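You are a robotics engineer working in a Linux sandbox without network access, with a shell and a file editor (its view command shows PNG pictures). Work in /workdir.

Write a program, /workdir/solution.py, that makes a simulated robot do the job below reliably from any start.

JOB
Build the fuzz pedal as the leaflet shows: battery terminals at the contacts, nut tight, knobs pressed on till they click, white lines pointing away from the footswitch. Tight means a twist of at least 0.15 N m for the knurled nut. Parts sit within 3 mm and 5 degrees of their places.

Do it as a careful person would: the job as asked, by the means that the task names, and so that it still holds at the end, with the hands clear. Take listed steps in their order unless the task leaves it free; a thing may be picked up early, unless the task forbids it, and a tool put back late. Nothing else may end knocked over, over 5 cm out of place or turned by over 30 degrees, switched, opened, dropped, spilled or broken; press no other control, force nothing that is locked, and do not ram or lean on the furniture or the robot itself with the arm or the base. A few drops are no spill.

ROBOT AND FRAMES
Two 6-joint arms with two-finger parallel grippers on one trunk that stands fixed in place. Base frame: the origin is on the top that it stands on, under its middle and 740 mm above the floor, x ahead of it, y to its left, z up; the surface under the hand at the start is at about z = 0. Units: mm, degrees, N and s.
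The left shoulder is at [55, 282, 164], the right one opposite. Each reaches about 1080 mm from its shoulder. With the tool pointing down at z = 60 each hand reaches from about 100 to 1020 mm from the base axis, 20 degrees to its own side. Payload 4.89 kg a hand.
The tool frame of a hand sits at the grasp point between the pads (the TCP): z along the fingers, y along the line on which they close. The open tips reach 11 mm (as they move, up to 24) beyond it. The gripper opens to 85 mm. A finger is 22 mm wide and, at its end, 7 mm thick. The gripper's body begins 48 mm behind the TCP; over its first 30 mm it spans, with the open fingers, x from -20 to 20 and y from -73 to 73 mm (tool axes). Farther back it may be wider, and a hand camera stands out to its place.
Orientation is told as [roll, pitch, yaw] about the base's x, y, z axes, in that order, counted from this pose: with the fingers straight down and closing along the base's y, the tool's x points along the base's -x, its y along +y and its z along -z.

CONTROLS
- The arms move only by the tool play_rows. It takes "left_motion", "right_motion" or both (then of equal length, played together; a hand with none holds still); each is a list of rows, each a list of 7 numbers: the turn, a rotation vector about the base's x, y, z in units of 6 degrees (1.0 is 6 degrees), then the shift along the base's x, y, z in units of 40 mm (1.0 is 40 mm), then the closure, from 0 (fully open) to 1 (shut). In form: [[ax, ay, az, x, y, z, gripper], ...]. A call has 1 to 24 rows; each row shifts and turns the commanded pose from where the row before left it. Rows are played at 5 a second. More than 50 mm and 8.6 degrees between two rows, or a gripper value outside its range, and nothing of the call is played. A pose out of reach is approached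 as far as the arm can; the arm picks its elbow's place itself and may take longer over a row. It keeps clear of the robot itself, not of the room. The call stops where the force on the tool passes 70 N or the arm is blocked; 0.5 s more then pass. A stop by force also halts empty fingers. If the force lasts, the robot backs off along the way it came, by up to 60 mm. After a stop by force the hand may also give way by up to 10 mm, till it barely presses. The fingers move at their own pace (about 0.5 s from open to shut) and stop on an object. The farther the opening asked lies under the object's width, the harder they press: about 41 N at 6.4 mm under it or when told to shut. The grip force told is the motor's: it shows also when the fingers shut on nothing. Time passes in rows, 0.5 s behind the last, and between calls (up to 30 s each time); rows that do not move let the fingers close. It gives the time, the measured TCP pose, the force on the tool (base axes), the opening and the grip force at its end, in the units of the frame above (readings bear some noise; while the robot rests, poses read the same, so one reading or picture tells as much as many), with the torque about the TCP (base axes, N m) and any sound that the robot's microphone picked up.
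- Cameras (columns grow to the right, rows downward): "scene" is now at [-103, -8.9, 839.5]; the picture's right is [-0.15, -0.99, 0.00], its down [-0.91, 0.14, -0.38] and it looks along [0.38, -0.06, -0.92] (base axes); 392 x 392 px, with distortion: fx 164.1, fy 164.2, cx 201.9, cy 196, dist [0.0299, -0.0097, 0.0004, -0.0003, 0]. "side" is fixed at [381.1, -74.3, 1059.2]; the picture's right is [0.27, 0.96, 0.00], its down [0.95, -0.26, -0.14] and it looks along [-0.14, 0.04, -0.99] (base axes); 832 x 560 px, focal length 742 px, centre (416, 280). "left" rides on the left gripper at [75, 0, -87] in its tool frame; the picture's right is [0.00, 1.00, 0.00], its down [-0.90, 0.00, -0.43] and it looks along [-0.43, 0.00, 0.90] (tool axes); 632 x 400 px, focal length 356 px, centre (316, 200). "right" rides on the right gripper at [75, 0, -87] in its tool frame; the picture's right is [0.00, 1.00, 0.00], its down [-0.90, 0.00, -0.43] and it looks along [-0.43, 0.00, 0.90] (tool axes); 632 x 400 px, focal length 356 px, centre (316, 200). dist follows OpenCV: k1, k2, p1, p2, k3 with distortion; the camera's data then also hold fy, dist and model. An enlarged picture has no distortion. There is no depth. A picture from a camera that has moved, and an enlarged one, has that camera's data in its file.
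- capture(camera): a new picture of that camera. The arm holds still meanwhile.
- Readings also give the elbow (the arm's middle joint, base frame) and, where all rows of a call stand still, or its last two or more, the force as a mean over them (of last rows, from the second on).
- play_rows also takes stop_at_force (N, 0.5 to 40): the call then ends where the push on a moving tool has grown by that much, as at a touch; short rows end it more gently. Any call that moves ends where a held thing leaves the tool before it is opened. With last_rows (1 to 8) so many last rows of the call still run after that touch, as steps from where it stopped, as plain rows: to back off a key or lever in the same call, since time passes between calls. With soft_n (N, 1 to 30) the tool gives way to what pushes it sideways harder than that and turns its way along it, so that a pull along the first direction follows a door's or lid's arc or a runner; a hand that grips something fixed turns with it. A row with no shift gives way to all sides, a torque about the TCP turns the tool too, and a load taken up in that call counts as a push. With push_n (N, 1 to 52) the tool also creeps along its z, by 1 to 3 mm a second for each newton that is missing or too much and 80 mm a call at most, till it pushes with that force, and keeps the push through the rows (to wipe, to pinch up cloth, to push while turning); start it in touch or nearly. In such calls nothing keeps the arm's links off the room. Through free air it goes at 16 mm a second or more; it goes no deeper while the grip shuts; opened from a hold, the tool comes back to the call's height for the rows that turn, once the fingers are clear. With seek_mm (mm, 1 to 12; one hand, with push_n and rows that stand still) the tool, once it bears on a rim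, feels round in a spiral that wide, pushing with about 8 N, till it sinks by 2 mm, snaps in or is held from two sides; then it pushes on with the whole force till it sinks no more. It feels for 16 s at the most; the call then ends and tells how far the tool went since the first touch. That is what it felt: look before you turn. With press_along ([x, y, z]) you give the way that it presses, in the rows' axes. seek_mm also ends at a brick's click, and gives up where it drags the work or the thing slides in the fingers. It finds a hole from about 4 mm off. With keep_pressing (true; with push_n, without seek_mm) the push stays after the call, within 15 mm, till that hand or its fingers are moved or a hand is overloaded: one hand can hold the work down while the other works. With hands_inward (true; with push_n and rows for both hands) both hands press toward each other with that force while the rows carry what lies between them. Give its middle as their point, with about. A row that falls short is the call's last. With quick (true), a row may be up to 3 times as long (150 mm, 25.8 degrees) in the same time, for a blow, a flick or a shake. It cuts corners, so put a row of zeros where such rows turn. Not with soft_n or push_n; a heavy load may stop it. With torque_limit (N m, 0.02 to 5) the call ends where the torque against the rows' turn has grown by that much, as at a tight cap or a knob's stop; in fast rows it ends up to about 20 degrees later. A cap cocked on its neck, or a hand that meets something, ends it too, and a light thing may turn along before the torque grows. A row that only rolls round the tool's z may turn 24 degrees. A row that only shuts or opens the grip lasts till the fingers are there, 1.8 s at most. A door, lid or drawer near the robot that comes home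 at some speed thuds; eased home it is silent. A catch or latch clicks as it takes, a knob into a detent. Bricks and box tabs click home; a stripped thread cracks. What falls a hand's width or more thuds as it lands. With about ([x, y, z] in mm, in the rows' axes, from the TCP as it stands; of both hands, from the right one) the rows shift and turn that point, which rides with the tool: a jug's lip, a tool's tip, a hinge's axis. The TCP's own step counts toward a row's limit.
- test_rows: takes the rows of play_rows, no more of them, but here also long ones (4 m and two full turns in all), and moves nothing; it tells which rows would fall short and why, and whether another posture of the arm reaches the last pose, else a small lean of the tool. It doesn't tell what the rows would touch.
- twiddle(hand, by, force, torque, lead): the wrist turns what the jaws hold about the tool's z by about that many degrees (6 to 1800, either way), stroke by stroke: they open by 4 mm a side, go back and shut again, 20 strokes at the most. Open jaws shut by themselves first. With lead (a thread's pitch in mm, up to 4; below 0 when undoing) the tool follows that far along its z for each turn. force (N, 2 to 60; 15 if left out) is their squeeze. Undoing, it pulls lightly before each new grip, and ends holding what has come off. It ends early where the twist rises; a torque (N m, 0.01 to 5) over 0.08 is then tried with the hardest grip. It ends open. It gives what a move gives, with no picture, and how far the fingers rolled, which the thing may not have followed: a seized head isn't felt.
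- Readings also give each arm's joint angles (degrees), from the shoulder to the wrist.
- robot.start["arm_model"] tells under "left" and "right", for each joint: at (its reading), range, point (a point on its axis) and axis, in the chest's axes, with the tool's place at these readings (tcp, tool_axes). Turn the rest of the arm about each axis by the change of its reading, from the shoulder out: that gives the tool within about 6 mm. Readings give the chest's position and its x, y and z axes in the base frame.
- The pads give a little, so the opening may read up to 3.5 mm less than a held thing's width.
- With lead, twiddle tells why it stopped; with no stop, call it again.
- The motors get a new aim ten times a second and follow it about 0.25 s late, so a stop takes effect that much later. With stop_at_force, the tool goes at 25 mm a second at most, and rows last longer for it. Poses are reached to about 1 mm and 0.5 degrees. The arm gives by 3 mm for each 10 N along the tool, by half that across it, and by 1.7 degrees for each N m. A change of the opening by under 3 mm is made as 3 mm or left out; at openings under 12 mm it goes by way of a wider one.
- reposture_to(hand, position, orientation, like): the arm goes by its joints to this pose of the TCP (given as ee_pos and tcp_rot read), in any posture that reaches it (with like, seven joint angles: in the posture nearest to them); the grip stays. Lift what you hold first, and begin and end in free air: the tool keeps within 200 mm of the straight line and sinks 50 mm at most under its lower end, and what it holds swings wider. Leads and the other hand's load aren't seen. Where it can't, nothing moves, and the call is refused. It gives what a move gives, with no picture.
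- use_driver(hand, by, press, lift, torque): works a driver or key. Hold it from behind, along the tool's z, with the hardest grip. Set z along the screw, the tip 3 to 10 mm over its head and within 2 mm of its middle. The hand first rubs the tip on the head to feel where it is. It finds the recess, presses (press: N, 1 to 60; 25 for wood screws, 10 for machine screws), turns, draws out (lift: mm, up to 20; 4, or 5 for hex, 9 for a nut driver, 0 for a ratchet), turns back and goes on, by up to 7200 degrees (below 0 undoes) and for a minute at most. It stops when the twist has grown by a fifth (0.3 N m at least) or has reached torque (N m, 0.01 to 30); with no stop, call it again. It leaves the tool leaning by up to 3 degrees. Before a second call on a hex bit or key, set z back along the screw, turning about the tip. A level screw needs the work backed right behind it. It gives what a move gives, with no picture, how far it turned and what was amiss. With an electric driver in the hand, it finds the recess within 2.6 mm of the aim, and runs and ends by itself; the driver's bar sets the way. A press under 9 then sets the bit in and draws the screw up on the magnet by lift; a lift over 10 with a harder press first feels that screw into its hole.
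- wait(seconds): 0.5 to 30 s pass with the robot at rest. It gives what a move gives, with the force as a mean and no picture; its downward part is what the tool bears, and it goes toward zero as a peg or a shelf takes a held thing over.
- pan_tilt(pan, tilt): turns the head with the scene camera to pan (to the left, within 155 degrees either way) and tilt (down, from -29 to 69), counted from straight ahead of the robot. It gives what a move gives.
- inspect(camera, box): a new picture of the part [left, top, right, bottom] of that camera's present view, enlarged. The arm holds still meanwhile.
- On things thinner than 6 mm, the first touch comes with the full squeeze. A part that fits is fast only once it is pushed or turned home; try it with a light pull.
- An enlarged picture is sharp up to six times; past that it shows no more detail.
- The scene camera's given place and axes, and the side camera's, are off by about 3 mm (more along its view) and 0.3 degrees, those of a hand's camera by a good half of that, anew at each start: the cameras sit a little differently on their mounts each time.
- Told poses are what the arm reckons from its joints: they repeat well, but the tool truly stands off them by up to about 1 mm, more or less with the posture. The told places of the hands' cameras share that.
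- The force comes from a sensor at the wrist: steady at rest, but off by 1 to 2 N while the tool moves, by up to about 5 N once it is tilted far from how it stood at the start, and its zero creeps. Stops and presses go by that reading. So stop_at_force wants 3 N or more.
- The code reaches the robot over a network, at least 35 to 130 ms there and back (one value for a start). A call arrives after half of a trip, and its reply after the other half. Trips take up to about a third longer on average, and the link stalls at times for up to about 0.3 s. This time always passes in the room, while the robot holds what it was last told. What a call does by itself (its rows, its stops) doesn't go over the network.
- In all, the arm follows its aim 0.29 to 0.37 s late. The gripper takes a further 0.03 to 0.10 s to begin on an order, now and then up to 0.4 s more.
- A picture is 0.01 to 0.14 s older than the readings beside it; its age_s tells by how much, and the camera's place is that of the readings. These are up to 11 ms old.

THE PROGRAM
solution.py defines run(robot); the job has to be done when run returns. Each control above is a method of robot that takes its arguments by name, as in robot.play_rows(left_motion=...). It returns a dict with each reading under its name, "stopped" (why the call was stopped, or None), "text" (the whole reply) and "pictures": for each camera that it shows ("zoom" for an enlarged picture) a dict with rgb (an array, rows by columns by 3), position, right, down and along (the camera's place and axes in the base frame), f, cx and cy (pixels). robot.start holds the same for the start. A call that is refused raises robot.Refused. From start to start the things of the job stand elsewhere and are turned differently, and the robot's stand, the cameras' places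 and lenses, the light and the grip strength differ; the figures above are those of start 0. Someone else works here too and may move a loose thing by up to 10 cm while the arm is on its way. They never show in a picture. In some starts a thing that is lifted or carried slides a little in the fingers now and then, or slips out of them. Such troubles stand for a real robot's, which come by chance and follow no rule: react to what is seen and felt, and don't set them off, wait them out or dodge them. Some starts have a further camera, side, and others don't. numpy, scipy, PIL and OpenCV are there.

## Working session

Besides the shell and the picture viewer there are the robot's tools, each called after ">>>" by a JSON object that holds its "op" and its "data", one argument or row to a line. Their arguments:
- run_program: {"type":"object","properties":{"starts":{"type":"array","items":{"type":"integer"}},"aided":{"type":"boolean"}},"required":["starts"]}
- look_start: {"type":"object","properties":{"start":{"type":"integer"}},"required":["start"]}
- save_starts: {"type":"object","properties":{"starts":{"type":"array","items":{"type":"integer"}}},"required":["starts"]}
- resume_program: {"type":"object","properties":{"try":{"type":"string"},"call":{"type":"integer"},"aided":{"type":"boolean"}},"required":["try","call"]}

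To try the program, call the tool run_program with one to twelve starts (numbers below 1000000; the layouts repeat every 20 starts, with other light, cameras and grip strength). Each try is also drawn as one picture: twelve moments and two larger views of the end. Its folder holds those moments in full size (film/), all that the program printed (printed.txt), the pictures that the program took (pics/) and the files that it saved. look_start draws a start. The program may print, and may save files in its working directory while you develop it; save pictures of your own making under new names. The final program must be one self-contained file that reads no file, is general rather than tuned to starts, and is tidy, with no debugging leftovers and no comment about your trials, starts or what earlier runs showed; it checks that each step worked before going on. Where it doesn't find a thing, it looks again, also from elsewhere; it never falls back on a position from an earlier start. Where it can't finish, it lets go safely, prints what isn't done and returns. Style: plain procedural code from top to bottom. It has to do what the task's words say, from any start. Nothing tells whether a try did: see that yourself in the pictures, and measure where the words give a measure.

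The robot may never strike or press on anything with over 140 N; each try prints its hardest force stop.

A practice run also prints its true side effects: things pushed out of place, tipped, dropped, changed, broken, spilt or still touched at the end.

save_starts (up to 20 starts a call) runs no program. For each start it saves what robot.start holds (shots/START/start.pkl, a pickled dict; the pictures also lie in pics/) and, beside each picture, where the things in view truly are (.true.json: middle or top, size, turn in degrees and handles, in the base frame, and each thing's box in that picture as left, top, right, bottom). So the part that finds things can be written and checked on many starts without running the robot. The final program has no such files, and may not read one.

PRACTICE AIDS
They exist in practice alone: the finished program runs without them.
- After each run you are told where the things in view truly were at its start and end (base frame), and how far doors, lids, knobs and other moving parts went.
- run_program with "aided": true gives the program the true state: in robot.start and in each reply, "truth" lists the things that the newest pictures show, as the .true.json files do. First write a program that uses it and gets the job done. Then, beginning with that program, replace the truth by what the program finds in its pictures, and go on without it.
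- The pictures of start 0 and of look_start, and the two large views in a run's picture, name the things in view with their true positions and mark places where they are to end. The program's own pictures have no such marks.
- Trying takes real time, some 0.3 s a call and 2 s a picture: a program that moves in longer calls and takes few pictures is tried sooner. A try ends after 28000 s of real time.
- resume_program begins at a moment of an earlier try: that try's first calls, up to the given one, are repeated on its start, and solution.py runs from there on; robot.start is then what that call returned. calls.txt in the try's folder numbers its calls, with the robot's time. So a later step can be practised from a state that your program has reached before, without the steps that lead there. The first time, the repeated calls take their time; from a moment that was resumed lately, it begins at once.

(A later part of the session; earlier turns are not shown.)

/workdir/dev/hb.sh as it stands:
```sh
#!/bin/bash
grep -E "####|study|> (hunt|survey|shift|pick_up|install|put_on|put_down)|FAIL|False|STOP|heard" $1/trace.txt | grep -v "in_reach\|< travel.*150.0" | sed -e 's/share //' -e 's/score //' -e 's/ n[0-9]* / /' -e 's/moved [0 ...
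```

>>> {"op": "run_program", "data": {
  "starts": [101,117,120,129,130,131,132,133,134,138,122,123],
  "aided": true
}}

```text
start 101: the program ran to its end; ended at 490 s after 389 calls; force stops 0; side effects: none; picture: runs/048_start101/film.png
truly, at the start (base frame, mm): pedal chassis middle [217.0, -62.0, 29.0], turned -146.0 degrees; block battery middle [161.0, 146.0, 9.0], turned -68.0 degrees; circuit board middle [327.0, 163.0, 15.0], turned -133.0 degrees; pedal shell middle [415.0, -75.0, 16.0], turned -29.0 degrees; knurled nut middle [417.0, 37.0, 5.0], turned -118.0 degrees; pointer knob middle [196.0, -315.0, 8.0], turned -154.0 degrees; pointer knob middle [417.0, -223.0, 8.0], turned 58.0 degrees; pointer knob middle [234.0, -170.0, 8.0], turned 164.0 degrees; pedal leaflet middle [624.0, -132.0, 133.0], turned -89.0 degrees; pickup cover middle [378.0, 370.0, 10.0], turned -87.0 degrees; steel pole middle [293.0, 310.0, 17.0], turned -90.0 degrees; steel pole middle [293.0, 340.0, 17.0], turned -90.0 degrees; pickup leaflet middle [627.0, 560.0, 133.0], turned -90.0 degrees; board rest middle [303.0, 45.0, 8.0], turned -90.0 degrees; steel pole middle [293.0, 370.0, 17.0], turned -90.0 degrees
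truly, at the end (base frame, mm): pedal chassis middle [217.0, -63.0, 29.0], turned -147.0 degrees; block battery middle [228.0, -80.0, 15.0], turned -147.0 degrees; circuit board middle [229.0, -81.0, 40.0], turned -147.0 degrees; pedal shell middle [217.0, -62.0, 22.0], turned -147.0 degrees; knurled nut middle [197.0, -31.0, 43.0], turned 74.0 degrees; pointer knob middle [225.0, -103.0, 50.0], turned -148.0 degrees; pointer knob middle [251.0, -87.0, 50.0], turned -147.0 degrees; pointer knob middle [222.0, -70.0, 50.0], turned -147.0 degrees; board rest middle [303.0, 45.0, 8.0], turned -90.0 degrees; pedal leaflet middle [624.0, -132.0, 133.0], turned -89.0 degrees
The pedal is built.
nut past placed 22
calls 389 clock 490 cpu 36 real 462

start 117: the program ran to its end; ended at 518 s after 384 calls; force stops 0; side effects: none; picture: runs/048_start117/film.png
truly, at the start (base frame, mm): pedal chassis middle [142.0, -110.0, 29.0], turned -4.0 degrees; block battery middle [105.0, 94.0, 9.0], turned -39.0 degrees; circuit board middle [428.0, 136.0, 15.0], turned -165.0 degrees; pedal shell middle [224.0, -363.0, 16.0], turned 12.0 degrees; knurled nut middle [425.0, 214.0, 5.0], turned 95.0 degrees; pointer knob middle [276.0, -18.0, 8.0], turned 51.0 degrees; pointer knob middle [312.0, -144.0, 8.0], turned -55.0 degrees; pointer knob middle [420.0, -113.0, 8.0], turned -75.0 degrees; pedal leaflet middle [586.0, -94.0, 133.0], turned -88.0 degrees; pickup leaflet middle [627.0, 560.0, 133.0], turned -90.0 degrees; pickup cover middle [378.0, 370.0, 10.0], turned -87.0 degrees; steel pole middle [293.0, 310.0, 17.0], turned -90.0 degrees; steel pole middle [293.0, 340.0, 17.0], turned -90.0 degrees; steel pole middle [293.0, 370.0, 17.0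], turned -90.0 degrees
truly, at the end (base frame, mm): pedal chassis middle [143.0, -112.0, 29.0], turned -5.0 degrees; block battery middle [144.0, -92.0, 15.0], turned -5.0 degrees; circuit board middle [145.0, -91.0, 40.0], turned -5.0 degrees; pedal shell middle [143.0, -113.0, 22.0], turned -5.0 degrees; knurled nut middle [140.0, -150.0, 43.0], turned 69.0 degrees; pointer knob middle [144.0, -104.0, 50.0], turned -4.0 degrees; pointer knob middle [131.0, -73.0, 50.0], turned -5.0 degrees; pointer knob middle [161.0, -75.0, 50.0], turned -5.0 degrees; board rest middle [303.0, 45.0, 8.0], turned -90.0 degrees; pedal leaflet middle [586.0, -94.0, 133.0], turned -88.0 degrees
The pedal is built.
nut past placed 20
calls 384 clock 518 cpu 34 real 463

start 120: the program ran to its end; ended at 496 s after 399 calls; force stops 0; side effects: none; picture: runs/048_start120/film.png
truly, at the start (base frame, mm): pedal chassis middle [277.0, -37.0, 29.0], turned -11.0 degrees; block battery middle [227.0, 186.0, 9.0], turned 108.0 degrees; circuit board middle [384.0, 74.0, 15.0], turned -56.0 degrees; pedal shell middle [137.0, 34.0, 16.0], turned -29.0 degrees; knurled nut middle [404.0, 171.0, 5.0], turned 60.0 degrees; pointer knob middle [108.0, -238.0, 8.0], turned 43.0 degrees; pointer knob middle [210.0, -210.0, 8.0], turned 67.0 degrees; pointer knob middle [317.0, -127.0, 8.0], turned -83.0 degrees; pedal leaflet middle [564.0, -8.0, 133.0], turned -89.0 degrees; pickup cover middle [328.0, 420.0, 10.0], turned -87.0 degrees
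truly, at the end (base frame, mm): pedal chassis middle [280.0, -39.0, 29.0], turned -11.0 degrees; block battery middle [284.0, -19.0, 15.0], turned -11.0 degrees; circuit board middle [285.0, -18.0, 40.0], turned -11.0 degrees; pedal shell middle [281.0, -39.0, 22.0], turned -11.0 degrees; knurled nut middle [273.0, -76.0, 43.0], turned 28.0 degrees; pointer knob middle [303.0, -5.0, 50.0], turned -9.0 degrees; pointer knob middle [273.0, 1.0, 50.0], turned -11.0 degrees; pointer knob middle [282.0, -31.0, 50.0], turned -12.0 degrees; pedal leaflet middle [564.0, -8.0, 133.0], turned -89.0 degrees; board rest middle [253.0, 95.0, 8.0], turned -90.0 degrees
The pedal is built.
nut past placed 21
calls 399 clock 496 cpu 36 real 468

start 129: the program ran to its end; ended at 538 s after 407 calls; force stops 0; side effects: none; picture: runs/048_start129/film.png
truly, at the start (base frame, mm): pedal chassis middle [149.0, -253.0, 29.0], turned -88.0 degrees; block battery middle [275.0, 245.0, 9.0], turned 103.0 degrees; circuit board middle [160.0, -130.0, 15.0], turned 16.0 degrees; pedal shell middle [320.0, 27.0, 16.0], turned -170.0 degrees; knurled nut middle [513.0, 234.0, 5.0], turned -105.0 degrees; pointer knob middle [276.0, -85.0, 8.0], turned -110.0 degrees; pointer knob middle [312.0, -206.0, 8.0], turned 15.0 degrees; pointer knob middle [414.0, -95.0, 8.0], turned 84.0 degrees; pedal leaflet middle [578.0, -19.0, 133.0], turned -97.0 degrees; board rest middle [303.0, 145.0, 8.0], turned -90.0 degrees
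truly, at the end (base frame, mm): pedal chassis middle [150.0, -253.0, 29.0], turned -88.0 degrees; block battery middle [170.0, -252.0, 15.0], turned -88.0 degrees; circuit board middle [171.0, -252.0, 40.0], turned -88.0 degrees; pedal shell middle [151.0, -253.0, 22.0], turned -88.0 degrees; knurled nut middle [112.0, -255.0, 43.0], turned 147.0 degrees; pointer knob middle [188.0, -237.0, 50.0], turned -87.0 degrees; pointer knob middle [158.0, -253.0, 50.0], turned -87.0 degrees; pointer knob middle [189.0, -266.0, 50.0], turned -89.0 degrees; pedal leaflet middle [578.0, -19.0, 133.0], turned -97.0 degrees; board rest middle [303.0, 145.0, 8.0], turned -90.0 degrees
The pedal is built.
nut past placed 20
calls 407 clock 538 cpu 36 real 490

start 130: the program ran to its end; ended at 501 s after 385 calls; force stops 0; side effects: none; picture: runs/048_start130/film.png
truly, at the start (base frame, mm): pedal chassis middle [232.0, -97.0, 29.0], turned -32.0 degrees; block battery middle [342.0, 112.0, 9.0], turned 143.0 degrees; circuit board middle [293.0, 143.0, 15.0], turned -166.0 degrees; pedal shell middle [69.0, -206.0, 16.0], turned 55.0 degrees; knurled nut middle [463.0, 78.0, 5.0], turned -19.0 degrees; pointer knob middle [381.0, -356.0, 8.0], turned -40.0 degrees; pointer knob middle [331.0, -293.0, 8.0], turned 50.0 degrees; pointer knob middle [379.0, -129.0, 8.0], turned 54.0 degrees; pedal leaflet middle [582.0, -196.0, 133.0], turned -91.0 degrees; board rest middle [303.0, 45.0, 8.0], turned -90.0 degrees; pickup cover middle [378.0, 370.0, 10.0], turned -87.0 degrees; steel pole middle [293.0, 310.0, 17.0], turned -90.0 degrees; steel pole middle [253.0, 340.0, 17.0], turned -90.0 degrees
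truly, at the end (base frame, mm): pedal chassis middle [235.0, -99.0, 29.0], turned -32.0 degrees; block battery middle [245.0, -82.0, 15.0], turned -32.0 degrees; circuit board middle [246.0, -82.0, 40.0], turned -32.0 degrees; pedal shell middle [235.0, -100.0, 22.0], turned -32.0 degrees; knurled nut middle [215.0, -132.0, 43.0], turned -72.0 degrees; pointer knob middle [268.0, -75.0, 50.0], turned -32.0 degrees; pointer knob middle [242.0, -59.0, 50.0], turned -32.0 degrees; pointer knob middle [239.0, -93.0, 50.0], turned -31.0 degrees; board rest middle [303.0, 45.0, 8.0], turned -90.0 degrees; pedal leaflet middle [582.0, -196.0, 133.0], turned -91.0 degrees
The pedal is built.
nut past placed 21
calls 385 clock 501 cpu 34 real 481

start 131: the program ran to its end; ended at 519 s after 408 calls; force stops 0; side effects: none; picture: runs/048_start131/film.png
truly, at the start (base frame, mm): pedal chassis middle [197.0, 38.0, 29.0], turned 16.0 degrees; block battery middle [51.0, 213.0, 9.0], turned -162.0 degrees; circuit board middle [411.0, 146.0, 15.0], turned 25.0 degrees; pedal shell middle [402.0, 28.0, 16.0], turned -5.0 degrees; knurled nut middle [422.0, 243.0, 5.0], turned -66.0 degrees; pointer knob middle [320.0, -133.0, 8.0], turned 1.0 degrees; pointer knob middle [289.0, -90.0, 8.0], turned -162.0 degrees; pointer knob middle [280.0, -21.0, 8.0], turned 173.0 degrees; pedal leaflet middle [581.0, 88.0, 133.0], turned -85.0 degrees; pickup cover middle [378.0, 470.0, 10.0], turned -87.0 degrees; pickup leaflet middle [627.0, 660.0, 133.0], turned -90.0 degrees; steel pole middle [293.0, 410.0, 17.0], turned -90.0 degrees; steel pole middle [293.0, 440.0, 17.0], turned -90.0 degrees; steel pole middle [293.0, 470.0, 17.0], turned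 -90.0 degrees; steel pole middle [293.0, 500.0, 17.0], turned -90.0 degrees; steel pole middle [293.0, 530.0, 17.0], turned -90.0 degrees
truly, at the end (base frame, mm): pedal chassis middle [199.0, 40.0, 29.0], turned 16.0 degrees; block battery middle [193.0, 59.0, 15.0], turned 16.0 degrees; circuit board middle [193.0, 60.0, 40.0], turned 16.0 degrees; pedal shell middle [200.0, 40.0, 22.0], turned 16.0 degrees; knurled nut middle [209.0, 4.0, 43.0], turned -72.0 degrees; pointer knob middle [203.0, 81.0, 50.0], turned 17.0 degrees; pointer knob middle [174.0, 73.0, 50.0], turned 16.0 degrees; pointer knob middle [197.0, 48.0, 50.0], turned 15.0 degrees; pedal leaflet middle [581.0, 88.0, 133.0], turned -85.0 degrees; board rest middle [303.0, 145.0, 8.0], turned -90.0 degrees
The pedal is built.
nut past placed 21
calls 408 clock 519 cpu 36 real 476

start 132: the program ran to its end; ended at 528 s after 426 calls; force stops 0; side effects: none; picture: runs/048_start132/film.png
truly, at the start (base frame, mm): pedal chassis middle [441.0, 14.0, 29.0], turned 58.0 degrees; block battery middle [256.0, 276.0, 9.0], turned 11.0 degrees; circuit board middle [307.0, -158.0, 26.0], turned 97.0 degrees; pedal shell middle [182.0, -25.0, 16.0], turned 32.0 degrees; knurled nut middle [310.0, 276.0, 5.0], turned -124.0 degrees; pointer knob middle [179.0, -178.0, 8.0], turned 157.0 degrees; pointer knob middle [488.0, -206.0, 8.0], turned 156.0 degrees; pedal leaflet middle [627.0, 82.0, 133.0], turned -88.0 degrees; pickup cover middle [378.0, 470.0, 10.0], turned -87.0 degrees; board rest middle [303.0, 145.0, 8.0], turned -90.0 degrees; steel pole middle [293.0, 410.0, 17.0], turned -90.0 degrees; steel pole middle [293.0, 440.0, 17.0], turned -90.0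 degrees
truly, at the end (base frame, mm): pedal chassis middle [443.0, 15.0, 29.0], turned 58.0 degrees; block battery middle [426.0, 26.0, 15.0], turned 58.0 degrees; circuit board middle [426.0, 26.0, 40.0], turned 58.0 degrees; pedal shell middle [443.0, 15.0, 22.0], turned 58.0 degrees; knurled nut middle [475.0, -6.0, 43.0], turned -88.0 degrees; pointer knob middle [403.0, 22.0, 50.0], turned 58.0 degrees; pointer knob middle [419.0, 48.0, 50.0], turned 58.0 degrees; pointer knob middle [437.0, 19.0, 50.0], turned 57.0 degrees; board rest middle [303.0, 145.0, 8.0], turned -90.0 degrees; pedal leaflet middle [627.0, 82.0, 133.0], turned -88.0 degrees
The pedal is built.
nut past placed 21
calls 426 clock 528 cpu 36 real 482

start 133: the program ran to its end; ended at 805 s after 625 calls; force stops 0; side effects: none; picture: runs/048_start133/film.png
truly, at the start (base frame, mm): pedal chassis middle [228.0, 43.0, 29.0], turned 64.0 degrees; block battery middle [117.0, 175.0, 9.0], turned -124.0 degrees; circuit board middle [294.0, 326.0, 15.0], turned -178.0 degrees; pedal shell middle [119.0, -103.0, 16.0], turned -71.0 degrees; knurled nut middle [271.0, 220.0, 5.0], turned -8.0 degrees; pointer knob middle [226.0, -124.0, 8.0], turned 126.0 degrees; pointer knob middle [183.0, -177.0, 8.0], turned -87.0 degrees; pointer knob middle [130.0, -224.0, 8.0], turned 59.0 degrees; pedal leaflet middle [533.0, 27.0, 133.0], turned -91.0 degrees; pickup leaflet middle [527.0, 660.0, 133.0], turned -90.0 degrees; pickup cover middle [278.0, 470.0, 10.0], turned -87.0 degrees; board rest middle [203.0, 145.0, 8.0], turned -90.0 degrees; steel pole middle [193.0, 440.0, 17.0], turned -90.0 degrees; steel pole middle [193.0, 470.0, 17.0], turned -90.0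 degrees; steel pole middle [193.0, 410.0, 17.0], turned -90.0 degrees
truly, at the end (base frame, mm): pedal chassis middle [255.0, -12.0, 29.0], turned 72.0 degrees; block battery middle [236.0, -6.0, 15.0], turned 72.0 degrees; circuit board middle [235.0, -6.0, 40.0], turned 72.0 degrees; pedal shell middle [255.0, -13.0, 22.0], turned 72.0 degrees; knurled nut middle [291.0, -24.0, 43.0], turned 45.0 degrees; pointer knob middle [248.0, -10.0, 50.0], turned 73.0 degrees; pointer knob middle [215.0, -15.0, 50.0], turned 72.0 degrees; pointer knob middle [224.0, 14.0, 50.0], turned 71.0 degrees; pedal leaflet middle [533.0, 27.0, 133.0], turned -91.0 degrees; board rest middle [203.0, 145.0, 8.0], turned -90.0 degrees
The pedal is built.
nut past placed 20
calls 625 clock 805 cpu 110 real 735

start 134: the program ran to its end; ended at 508 s after 403 calls; force stops 0; side effects: none; picture: runs/048_start134/film.png
truly, at the start (base frame, mm): pedal chassis middle [348.0, -74.0, 29.0], turned 178.0 degrees; block battery middle [294.0, 185.0, 9.0], turned 136.0 degrees; circuit board middle [252.0, -17.0, 22.0], turned 29.0 degrees; pedal shell middle [429.0, -289.0, 16.0], turned 91.0 degrees; knurled nut middle [318.0, 85.0, 5.0], turned -150.0 degrees; pointer knob middle [105.0, -54.0, 8.0], turned -28.0 degrees; pointer knob middle [260.0, -101.0, 8.0], turned 37.0 degrees; pointer knob middle [385.0, -192.0, 8.0], turned -87.0 degrees; pedal leaflet middle [533.0, 34.0, 133.0], turned -94.0 degrees
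truly, at the end (base frame, mm): pedal chassis middle [350.0, -71.0, 29.0], turned 176.0 degrees; block battery middle [349.0, -91.0, 15.0], turned 176.0 degrees; circuit board middle [349.0, -91.0, 40.0], turned 176.0 degrees; pedal shell middle [351.0, -70.0, 22.0], turned 177.0 degrees; knurled nut middle [352.0, -33.0, 43.0], turned 6.0 degrees; pointer knob middle [333.0, -107.0, 50.0], turned 177.0 degrees; pointer knob middle [350.0, -78.0, 50.0], turned 177.0 degrees; pointer knob middle [363.0, -109.0, 50.0], turned 176.0 degrees; pedal leaflet middle [533.0, 34.0, 133.0], turned -94.0 degrees; board rest middle [210.0, 41.0, 8.0], turned -100.0 degrees
The pedal is built.
nut past placed 20
calls 403 clock 508 cpu 36 real 465

start 138: the program ran to its end; ended at 491 s after 388 calls; force stops 0; side effects: none; picture: runs/048_start138/film.png
truly, at the start (base frame, mm): pedal chassis middle [333.0, 55.0, 29.0], turned 72.0 degrees; block battery middle [295.0, 225.0, 9.0], turned 148.0 degrees; circuit board middle [364.0, -97.0, 15.0], turned 175.0 degrees; pedal shell middle [136.0, 77.0, 16.0], turned -118.0 degrees; knurled nut middle [403.0, 260.0, 5.0], turned -45.0 degrees; pointer knob middle [269.0, -145.0, 8.0], turned 17.0 degrees; pointer knob middle [269.0, -50.0, 8.0], turned 62.0 degrees; pointer knob middle [414.0, -36.0, 8.0], turned 98.0 degrees; pedal leaflet middle [614.0, 111.0, 133.0], turned -87.0 degrees; pickup cover middle [378.0, 470.0, 10.0], turned -87.0 degrees; steel pole middle [293.0, 410.0, 17.0], turned -90.0 degrees; steel pole middle [293.0, 440.0, 17.0], turned -90.0 degrees; pickup leaflet middle [627.0, 660.0, 133.0], turned -90.0 degrees; steel pole middle [293.0, 470.0, 17.0], turned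 -90.0 degrees; steel pole middle [293.0, 500.0, 17.0], turned -90.0 degrees; steel pole middle [253.0, 410.0, 17.0], turned -90.0 degrees
truly, at the end (base frame, mm): pedal chassis middle [336.0, 55.0, 29.0], turned 71.0 degrees; block battery middle [317.0, 61.0, 15.0], turned 71.0 degrees; circuit board middle [316.0, 61.0, 40.0], turned 71.0 degrees; pedal shell middle [336.0, 54.0, 22.0], turned 71.0 degrees; knurled nut middle [372.0, 42.0, 43.0], turned 7.0 degrees; pointer knob middle [305.0, 81.0, 50.0], turned 71.0 degrees; pointer knob middle [329.0, 57.0, 50.0], turned 72.0 degrees; pointer knob middle [295.0, 52.0, 50.0], turned 71.0 degrees; board rest middle [303.0, 145.0, 8.0], turned -90.0 degrees; pedal leaflet middle [614.0, 111.0, 133.0], turned -87.0 degrees
The pedal is built.
nut past placed 21
calls 388 clock 491 cpu 33 real 461

start 122: the program ran to its end; ended at 692 s after 494 calls; force stops 0; side effects: none; picture: runs/048_start122/film.png
truly, at the start (base frame, mm): pedal chassis middle [449.0, 113.0, 29.0], turned -160.0 degrees; block battery middle [333.0, 178.0, 9.0], turned -79.0 degrees; circuit board middle [220.0, -89.0, 22.0], turned 131.0 degrees; pedal shell middle [362.0, -332.0, 16.0], turned -169.0 degrees; knurled nut middle [357.0, 55.0, 5.0], turned 7.0 degrees; pointer knob middle [223.0, -352.0, 8.0], turned -62.0 degrees; pointer knob middle [248.0, -223.0, 8.0], turned 22.0 degrees; pointer knob middle [301.0, -185.0, 8.0], turned -15.0 degrees; pedal leaflet middle [631.0, -75.0, 133.0], turned -89.0 degrees; pickup cover middle [378.0, 370.0, 10.0], turned -87.0 degrees; steel pole middle [293.0, 310.0, 17.0], turned -90.0 degrees; steel pole middle [293.0, 340.0, 17.0], turned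 -90.0 degrees; pickup leaflet middle [627.0, 560.0, 133.0], turned -90.0 degrees; steel pole middle [293.0, 370.0, 17.0], turned -90.0 degrees; board rest middle [262.0, -29.0, 8.0], turned -54.0 degrees; steel pole middle [253.0, 310.0, 17.0], turned -90.0 degrees
truly, at the end (base frame, mm): pedal chassis middle [449.0, 112.0, 29.0], turned -163.0 degrees; block battery middle [455.0, 93.0, 15.0], turned -164.0 degrees; circuit board middle [455.0, 93.0, 40.0], turned -164.0 degrees; pedal shell middle [449.0, 113.0, 22.0], turned -164.0 degrees; knurled nut middle [438.0, 149.0, 43.0], turned -173.0 degrees; pointer knob middle [446.0, 72.0, 50.0], turned -164.0 degrees; pointer knob middle [474.0, 80.0, 50.0], turned -163.0 degrees; pointer knob middle [452.0, 105.0, 50.0], turned -165.0 degrees; board rest middle [262.0, -29.0, 8.0], turned -54.0 degrees; pedal leaflet middle [631.0, -75.0, 133.0], turned -89.0 degrees
The pedal is built.
nut past placed 22
calls 494 clock 692 cpu 140 real 639

start 123: the program ran to its end; ended at 545 s after 430 calls; force stops 0; side effects: none; picture: runs/048_start123/film.png
truly, at the start (base frame, mm): pedal chassis middle [415.0, -68.0, 29.0], turned -79.0 degrees; block battery middle [159.0, 101.0, 9.0], turned -52.0 degrees; circuit board middle [411.0, 224.0, 15.0], turned -88.0 degrees; pedal shell middle [178.0, -135.0, 16.0], turned -95.0 degrees; knurled nut middle [220.0, 300.0, 5.0], turned 92.0 degrees; pointer knob middle [267.0, -121.0, 8.0], turned -106.0 degrees; pointer knob middle [300.0, -77.0, 8.0], turned -11.0 degrees; pointer knob middle [519.0, -224.0, 8.0], turned 143.0 degrees; pedal leaflet middle [627.0, 20.0, 133.0], turned -90.0 degrees; pickup cover middle [378.0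, 470.0, 10.0], turned -87.0 degrees; pickup leaflet middle [627.0, 660.0, 133.0], turned -90.0 degrees; steel pole middle [293.0, 410.0, 17.0], turned -90.0 degrees; steel pole middle [293.0, 440.0, 17.0], turned -90.0 degrees; steel pole middle [293.0, 470.0, 17.0], turned -90.0 degrees; steel pole middle [293.0, 500.0, 17.0], turned -90.0 degrees; steel pole middle [293.0, 530.0, 17.0], turned -90.0 degrees
truly, at the end (base frame, mm): pedal chassis middle [417.0, -67.0, 29.0], turned -80.0 degrees; block battery middle [438.0, -64.0, 15.0], turned -80.0 degrees; circuit board middle [438.0, -63.0, 40.0], turned -81.0 degrees; pedal shell middle [417.0, -67.0, 22.0], turned -81.0 degrees; knurled nut middle [380.0, -73.0, 43.0], turned 0.0 degrees; pointer knob middle [457.0, -75.0, 50.0], turned -81.0 degrees; pointer knob middle [425.0, -65.0, 50.0], turned -81.0 degrees; pointer knob middle [452.0, -46.0, 50.0], turned -81.0 degrees; board rest middle [303.0, 145.0, 8.0], turned -90.0 degrees; pedal leaflet middle [627.0, 20.0, 133.0], turned -90.0 degrees
The pedal is built.
nut past placed 23
calls 430 clock 545 cpu 39 real 520
```

```bash
cd /workdir; cp -r src src_v8; for r in 133 122; do echo == $r; dev/hb.sh runs/048_start$r | head -70; done
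```

```text
== 133
12 > survey left t=13
41 > install battery (0.0 19.0 5.6|0.0 t0.0) t=29
49 > pick_up right battery (0.0 1.8 27.1|-90.0 t0.0) 26.5 46.5 t=41
61 > put_on right (0.0 19.0 5.6|0.0 t0.0) t=59
64 exam chassis 0.17 0.07 (229.6 43.2 -0.0|63.9 t0.0) FAIL v021 err [-22.4 54.2 -0. ] -9.1 tt0
64 > survey right t=65
66 . r 7 (309.6 128.3 236.1|-13.4 t0.2) F [0.2, 0.1, 0.0] Tz 0.01 w 0.0 23.9 STOP row 4 (right hand): the held thing left the tool; the
66 < travel right (350.0 190.0 340.0|0.0 t0.0) = False
92 < see_pedal right (211.0 52.1 33.4|-26.2 t0.1) = False
92 < put_on = False
94 > hunt battery [6] t=86
133 study battery [228. 51. 12.] 0.67 (243.9 44.5 0.0|70.2 t0.0) v042 v047 cpu 14 err [-0.3 -0.1 -0.2] 0.2 tt0
133 > pick_up right battery (0.0 0.0 31.5|0.0 t0.0) 51 71 t=127
144 . r 4 (244.3 44.3 43.6|70.3 t0.1) F [0.2, 0.3, -0.8] Tz 0.0 w 10.8 4.3 STOP row 4 (right hand): the held thing left the tool; the c
144 > put_on right (0.0 19.0 5.6|0.0 t0.0) t=154
146 < see_pedal right (234.9 -6.2 37.7|72.7 t0.0) = False
146 < put_on = False
148 > hunt battery [6] t=159
187 study battery [225. 51. 12.] 0.66 (244.0 45.0 1.5|69.5 t8.2) v057 v062 cpu 14 err [-0.7 0.3 1.1] -0.5 tt0
191 > pick_up left battery (0.0 0.0 31.5|180.0 t0.0) 51 71 t=223
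202 > put_on left (0.0 19.0 5.6|0.0 t0.0) t=238
212 . l 12 stop=4 (234.2 -10.0 48.7|-107.2 t8.3) F [0.7, 0.1, 1.2] Tz 0.01 w 48.4 44.1 STOP row 6 (left hand): the force on the tool ch
225 . l 13 stop=4 (232.8 -10.6 40.5|-107.2 t10.3) F [0.4, -0.6, 1.4] Tz -0.01 w 48.4 44.3 STOP row 13 (left hand): the force on the too
234 > install board (0.0 21.0 24.6|0.0 t0.0) t=267
234 > survey left t=267
258 > pick_up left board (0.0 17.0 35.5|-90.0 t0.0) 36 56 t=282
269 > put_on left (0.0 21.0 24.6|0.0 t0.0) t=298
271 . l 16 (292.3 263.4 110.0|77.1 t0.1) F [0.3, 0.2, 0.9] Tz -0.02 w 0.0 33.0 STOP row 5 (left hand): the held thing left the tool; th
271 < travel left (276.1 -19.6 135.0|-17.8 t0.1) = False
271 < see_pedal left (215.9 -0.6 60.4|-17.8 t0.1) = False
271 < put_on = False
273 > hunt board [6] t=302
310 study board [294. 261. 6.] 0.61 (296.1 263.3 0.7|-160.1 t0.1) v097 v102 cpu 32 err [0.1 0.3 0.3] -0.1 tt0
310 > pick_up left board (0.0 17.0 35.5|90.0 t0.0) 36 56 t=334
322 > put_on left (0.0 21.0 24.6|0.0 t0.0) t=381
332 . l 10 stop=4 (214.7 -0.3 60.9|166.5 t3.7) F [-0.3, -0.7, 1.5] Tz 0.02 w 36.0 44.1 STOP row 9 (left hand): the force on the tool ch
341 > install shell (0.0 0.0 5.6|0.0 t0.0) t=402
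341 > pick_up left shell (0.0 0.0 31.0|-90.0 t0.0) 58 78 t=402
352 > put_on left (0.0 0.0 5.6|0.0 t0.0) t=416
363 . l 17 stop=4 (253.2 -12.4 36.9|-16.9 t0.3) F [0.3, -0.3, 1.1] Tz 0.0 w 58.0 43.3 STOP row 16 (left hand): the force on the tool ch
372 > install nut (0.0 -38.0 38.6|0.0 t0.0) t=444
372 > pick_up left nut (0.0 0.0 25.6|-100.0 t0.0) 23.5 43.5 t=444
383 > put_on left (0.0 -38.0 38.6|0.0 t0.0) t=458
393 . l 19 stop=4 (289.5 -22.9 71.0|-26.7 t0.2) F [0.1, 0.6, 1.7] Tz -0.01 w 23.9 43.9 STOP row 14 (left hand): the force on the tool c
467 . l 24 push=23 pres=[0, 0, -1] torq=0.1 (290.7 -26.0 71.9|-117.3 t0.3) F [0.5, 0.0, 1.3] Tz 0.0 w 17.6 0.1 STOP row 22 (left hand):
496 . l 3 (290.6 -24.4 74.4|-94.2 t0.2) F [0.0, -0.2, 0.6] Tz 0.01 w 14.8 0.1 STOP row 3 (left hand): the held thing left the tool; the
503 > install knob (0.0 8.0 41.3|0.0 t0.0) t=674
503 > pick_up left knob (0.0 0.0 30.2|-150.0 t0.0) 17 37 t=674
514 > put_on left (0.0 8.0 41.3|0.0 t0.0) t=689
524 . l 15 stop=4 (247.2 -10.3 72.9|-77.0 t0.3) F [0.5, 0.2, 1.5] Tz 0.0 w 16.7 43.7 STOP row 14 (left hand): the force on the tool cha
536 . l 10 push=24 pres=[0, 0, -1] (247.7 -10.8 81.7|-77.0 t0.1) F [-3.6, 5.1, 22.7] Tz 0.01 w 0.0 33.6 heard: snap
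543 > install knob (-15.0 38.0 41.3|0.0 t0.0) t=716
543 > pick_up left knob (0.0 0.0 30.2|-75.0 t0.0) 17 37 t=716
554 > put_on left (-15.0 38.0 41.3|0.0 t0.0) t=730
564 . l 15 stop=4 (214.4 -15.0 73.1|-2.9 t0.0) F [0.2, 0.2, 1.8] Tz 0.03 w 16.7 43.8 STOP row 15 (left hand): the force on the tool cha
576 . l 10 push=24 pres=[0, 0, -1] (215.0 -15.6 81.4|-2.9 t0.2) F [-4.3, 1.8, 22.8] Tz 0.01 w 0.0 33.6 heard: snap
583 > install knob (15.0 38.0 41.3|0.0 t0.0) t=760
583 > pick_up left knob (0.0 0.0 30.2|-150.0 t0.0) 17 37 t=760
594 > put_on left (15.0 38.0 41.3|0.0 t0.0) t=774
604 . l 14 stop=4 (224.0 13.1 72.9|-78.8 t0.1) F [0.4, -0.2, 1.9] Tz 0.02 w 16.7 44.1 STOP row 13 (left hand): the force on the tool ch
616 . l 10 push=24 pres=[0, 0, -1] (224.0 12.2 81.6|-78.8 t0.1) F [-3.8, 4.4, 22.9] Tz 0.01 w 0.0 34.6 heard: snap
== 122
12 > survey left t=12
43 > install battery (0.0 19.0 5.6|0.0 t0.0) t=28
43 > pick_up left battery (0.0 1.8 27.1|90.0 t0.0) 26.5 46.5 t=28
54 > put_on left (0.0 19.0 5.6|0.0 t0.0) t=41
60 . l 4 (455.1 94.3 53.4|-70.2 t0.9) F [-0.4, -0.1, 0.5] Tz 0.01 w 0.0 32.7 STOP row 4 (left hand): the held thing left the tool; the 
60 < travel left (455.0 93.8 54.0|-70.2 t1.2) = False
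60 < put_on = False
62 > hunt battery [6] t=49
87 study battery [531. 60. 6.] 0.21 (548.8 56.5 24.5|171.9 t120.9) v031 v032 cpu 8 err [ 85.2 -31.8 3.3] -27.1 tt4
99 study battery [495. 303. 78.] 0.09 (494.3 299.5 104.3|120.8 t118.1) v033 v036 cpu 24 err [ 38.2 201.9 82.7] -78.2 tt4
111 study battery [477. 42. 84.] 0.14 (483.3 23.5 100.7|-5.0 t92.8) v037 v040 cpu 29 err [ 34.4 -61.4 82.6] 156.0 tt4
120 study battery [528. 108. 6.] 0.20 (536.0 104.9 27.2|-21.5 t92.0) v041 v043 cpu 11 err [87.7 18.9 9.1] 139.5 tt4
126 study battery [531. 18. 6.] 0.30 (551.6 18.7 26.5|175.1 t123.5) v044 v045 cpu 8 err [ 88.5 -68.4 5.1] -23.9 tt4
132 study battery [531. -42. 6.] 0.22 (550.7 -51.1 20.6|32.5 t89.4) v046 v047 cpu 6 err [ 98.1 -132.9 3.1] -166.5 tt4
147 study battery [460. 80. 22.] 0.73 (455.5 90.9 8.5|-161.6 t5.4) v048 v052 cpu 18 err [-0.6 0.4 0.3] -0.6 tt4
147 > pick_up left battery (0.0 1.8 27.1|-90.0 t0.0) 26.5 46.5 t=212
158 > put_on left (0.0 19.0 5.6|0.0 t0.0) t=240
168 . l 12 stop=4 (454.8 93.3 34.4|108.9 t0.4) F [-0.7, -0.5, 0.9] Tz -0.01 w 26.3 40.6 STOP row 11 (left hand): the force on the tool 
177 > install board (0.0 21.0 24.6|0.0 t0.0) t=256
177 > pick_up left board (0.0 17.0 35.5|90.0 t0.0) 36 56 t=256
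189 > put_on left (0.0 21.0 24.6|0.0 t0.0) t=274
199 . l 10 stop=4 (460.1 76.0 61.9|-71.3 t0.5) F [0.0, -0.6, 1.3] Tz 0.0 w 36.1 40.8 STOP row 10 (left hand): the force on the tool cha
208 > install shell (0.0 0.0 5.6|0.0 t0.0) t=293
208 > pick_up left shell (0.0 0.0 31.0|90.0 t0.0) 58 78 t=293
219 > put_on left (0.0 0.0 5.6|0.0 t0.0) t=307
230 . l 17 stop=4 (448.2 112.6 37.2|-71.7 t0.4) F [0.2, -0.5, 0.2] Tz 0.0 w 58.0 40.9 STOP row 17 (left hand): the force on the tool ch
239 > install nut (0.0 -38.0 38.6|0.0 t0.0) t=332
239 > pick_up left nut (0.0 0.0 25.6|60.0 t0.0) 23.5 43.5 t=332
250 > put_on left (0.0 -38.0 38.6|0.0 t0.0) t=346
260 . l 19 stop=4 (435.8 148.7 69.8|-101.6 t0.2) F [-0.5, -0.2, 0.5] Tz 0.0 w 23.2 40.9 STOP row 14 (left hand): the force on the tool 
335 . l 24 push=23 pres=[0, 0, -1] torq=0.1 (438.2 147.7 72.0|-79.2 t0.6) F [-0.1, -0.3, 1.8] Tz -0.02 w 18.5 0.7 STOP row 21 (left han
356 . l 3 (437.1 148.5 75.0|-66.3 t0.3) F [-0.3, -0.4, -0.5] Tz -0.03 w 14.3 0.0 STOP row 3 (left hand): the held thing left the tool; 
363 . l 4 (437.6 148.3 72.1|-65.8 t0.9) F [1.1, -0.4, 1.8] Tz 0.0 w 10.9 0.1 STOP row 4 (left hand): the held thing left the tool; the 
371 > install knob (0.0 8.0 41.3|0.0 t0.0) t=560
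371 > pick_up left knob (0.0 0.0 30.2|45.0 t0.0) 17 37 t=560
382 > put_on left (0.0 8.0 41.3|0.0 t0.0) t=575
392 . l 15 stop=4 (451.2 105.6 71.0|-120.3 t0.1) F [-0.6, -0.3, 0.9] Tz 0.0 w 16.8 40.6 STOP row 14 (left hand): the force on the tool 
404 . l 10 push=24 pres=[0, 0, -1] (451.6 104.6 81.7|-120.3 t0.3) F [-3.8, 2.5, 24.8] Tz 0.0 w 0.0 31.2 heard: snap
411 > install knob (-15.0 38.0 41.3|0.0 t0.0) t=602
411 > pick_up left knob (0.0 0.0 30.2|180.0 t0.0) 17 37 t=602
422 > put_on left (-15.0 38.0 41.3|0.0 t0.0) t=615
433 . l 15 stop=4 (472.9 80.9 72.8|17.7 t0.5) F [-0.7, -0.9, 0.9] Tz 0.0 w 16.8 40.2 STOP row 13 (left hand): the force on the tool cha
445 . l 10 push=24 pres=[0, 0, -1] (475.2 81.0 81.5|17.7 t0.1) F [-3.7, 1.6, 24.0] Tz 0.0 w 0.0 30.4 heard: snap
452 > install knob (15.0 38.0 41.3|0.0 t0.0) t=645
452 > pick_up left knob (0.0 0.0 30.2|30.0 t0.0) 17 37 t=645
463 > put_on left (15.0 38.0 41.3|0.0 t0.0) t=660
473 . l 14 stop=4 (444.8 72.0 73.1|-133.7 t0.4) F [-0.6, -0.2, 0.4] Tz -0.02 w 16.8 41.2 STOP row 13 (left hand): the force on the tool
485 . l 10 push=24 pres=[0, 0, -1] (445.3 71.5 81.7|-133.6 t0.1) F [-4.7, 3.5, 28.5] Tz 0.01 w 0.0 31.0 heard: snap
```

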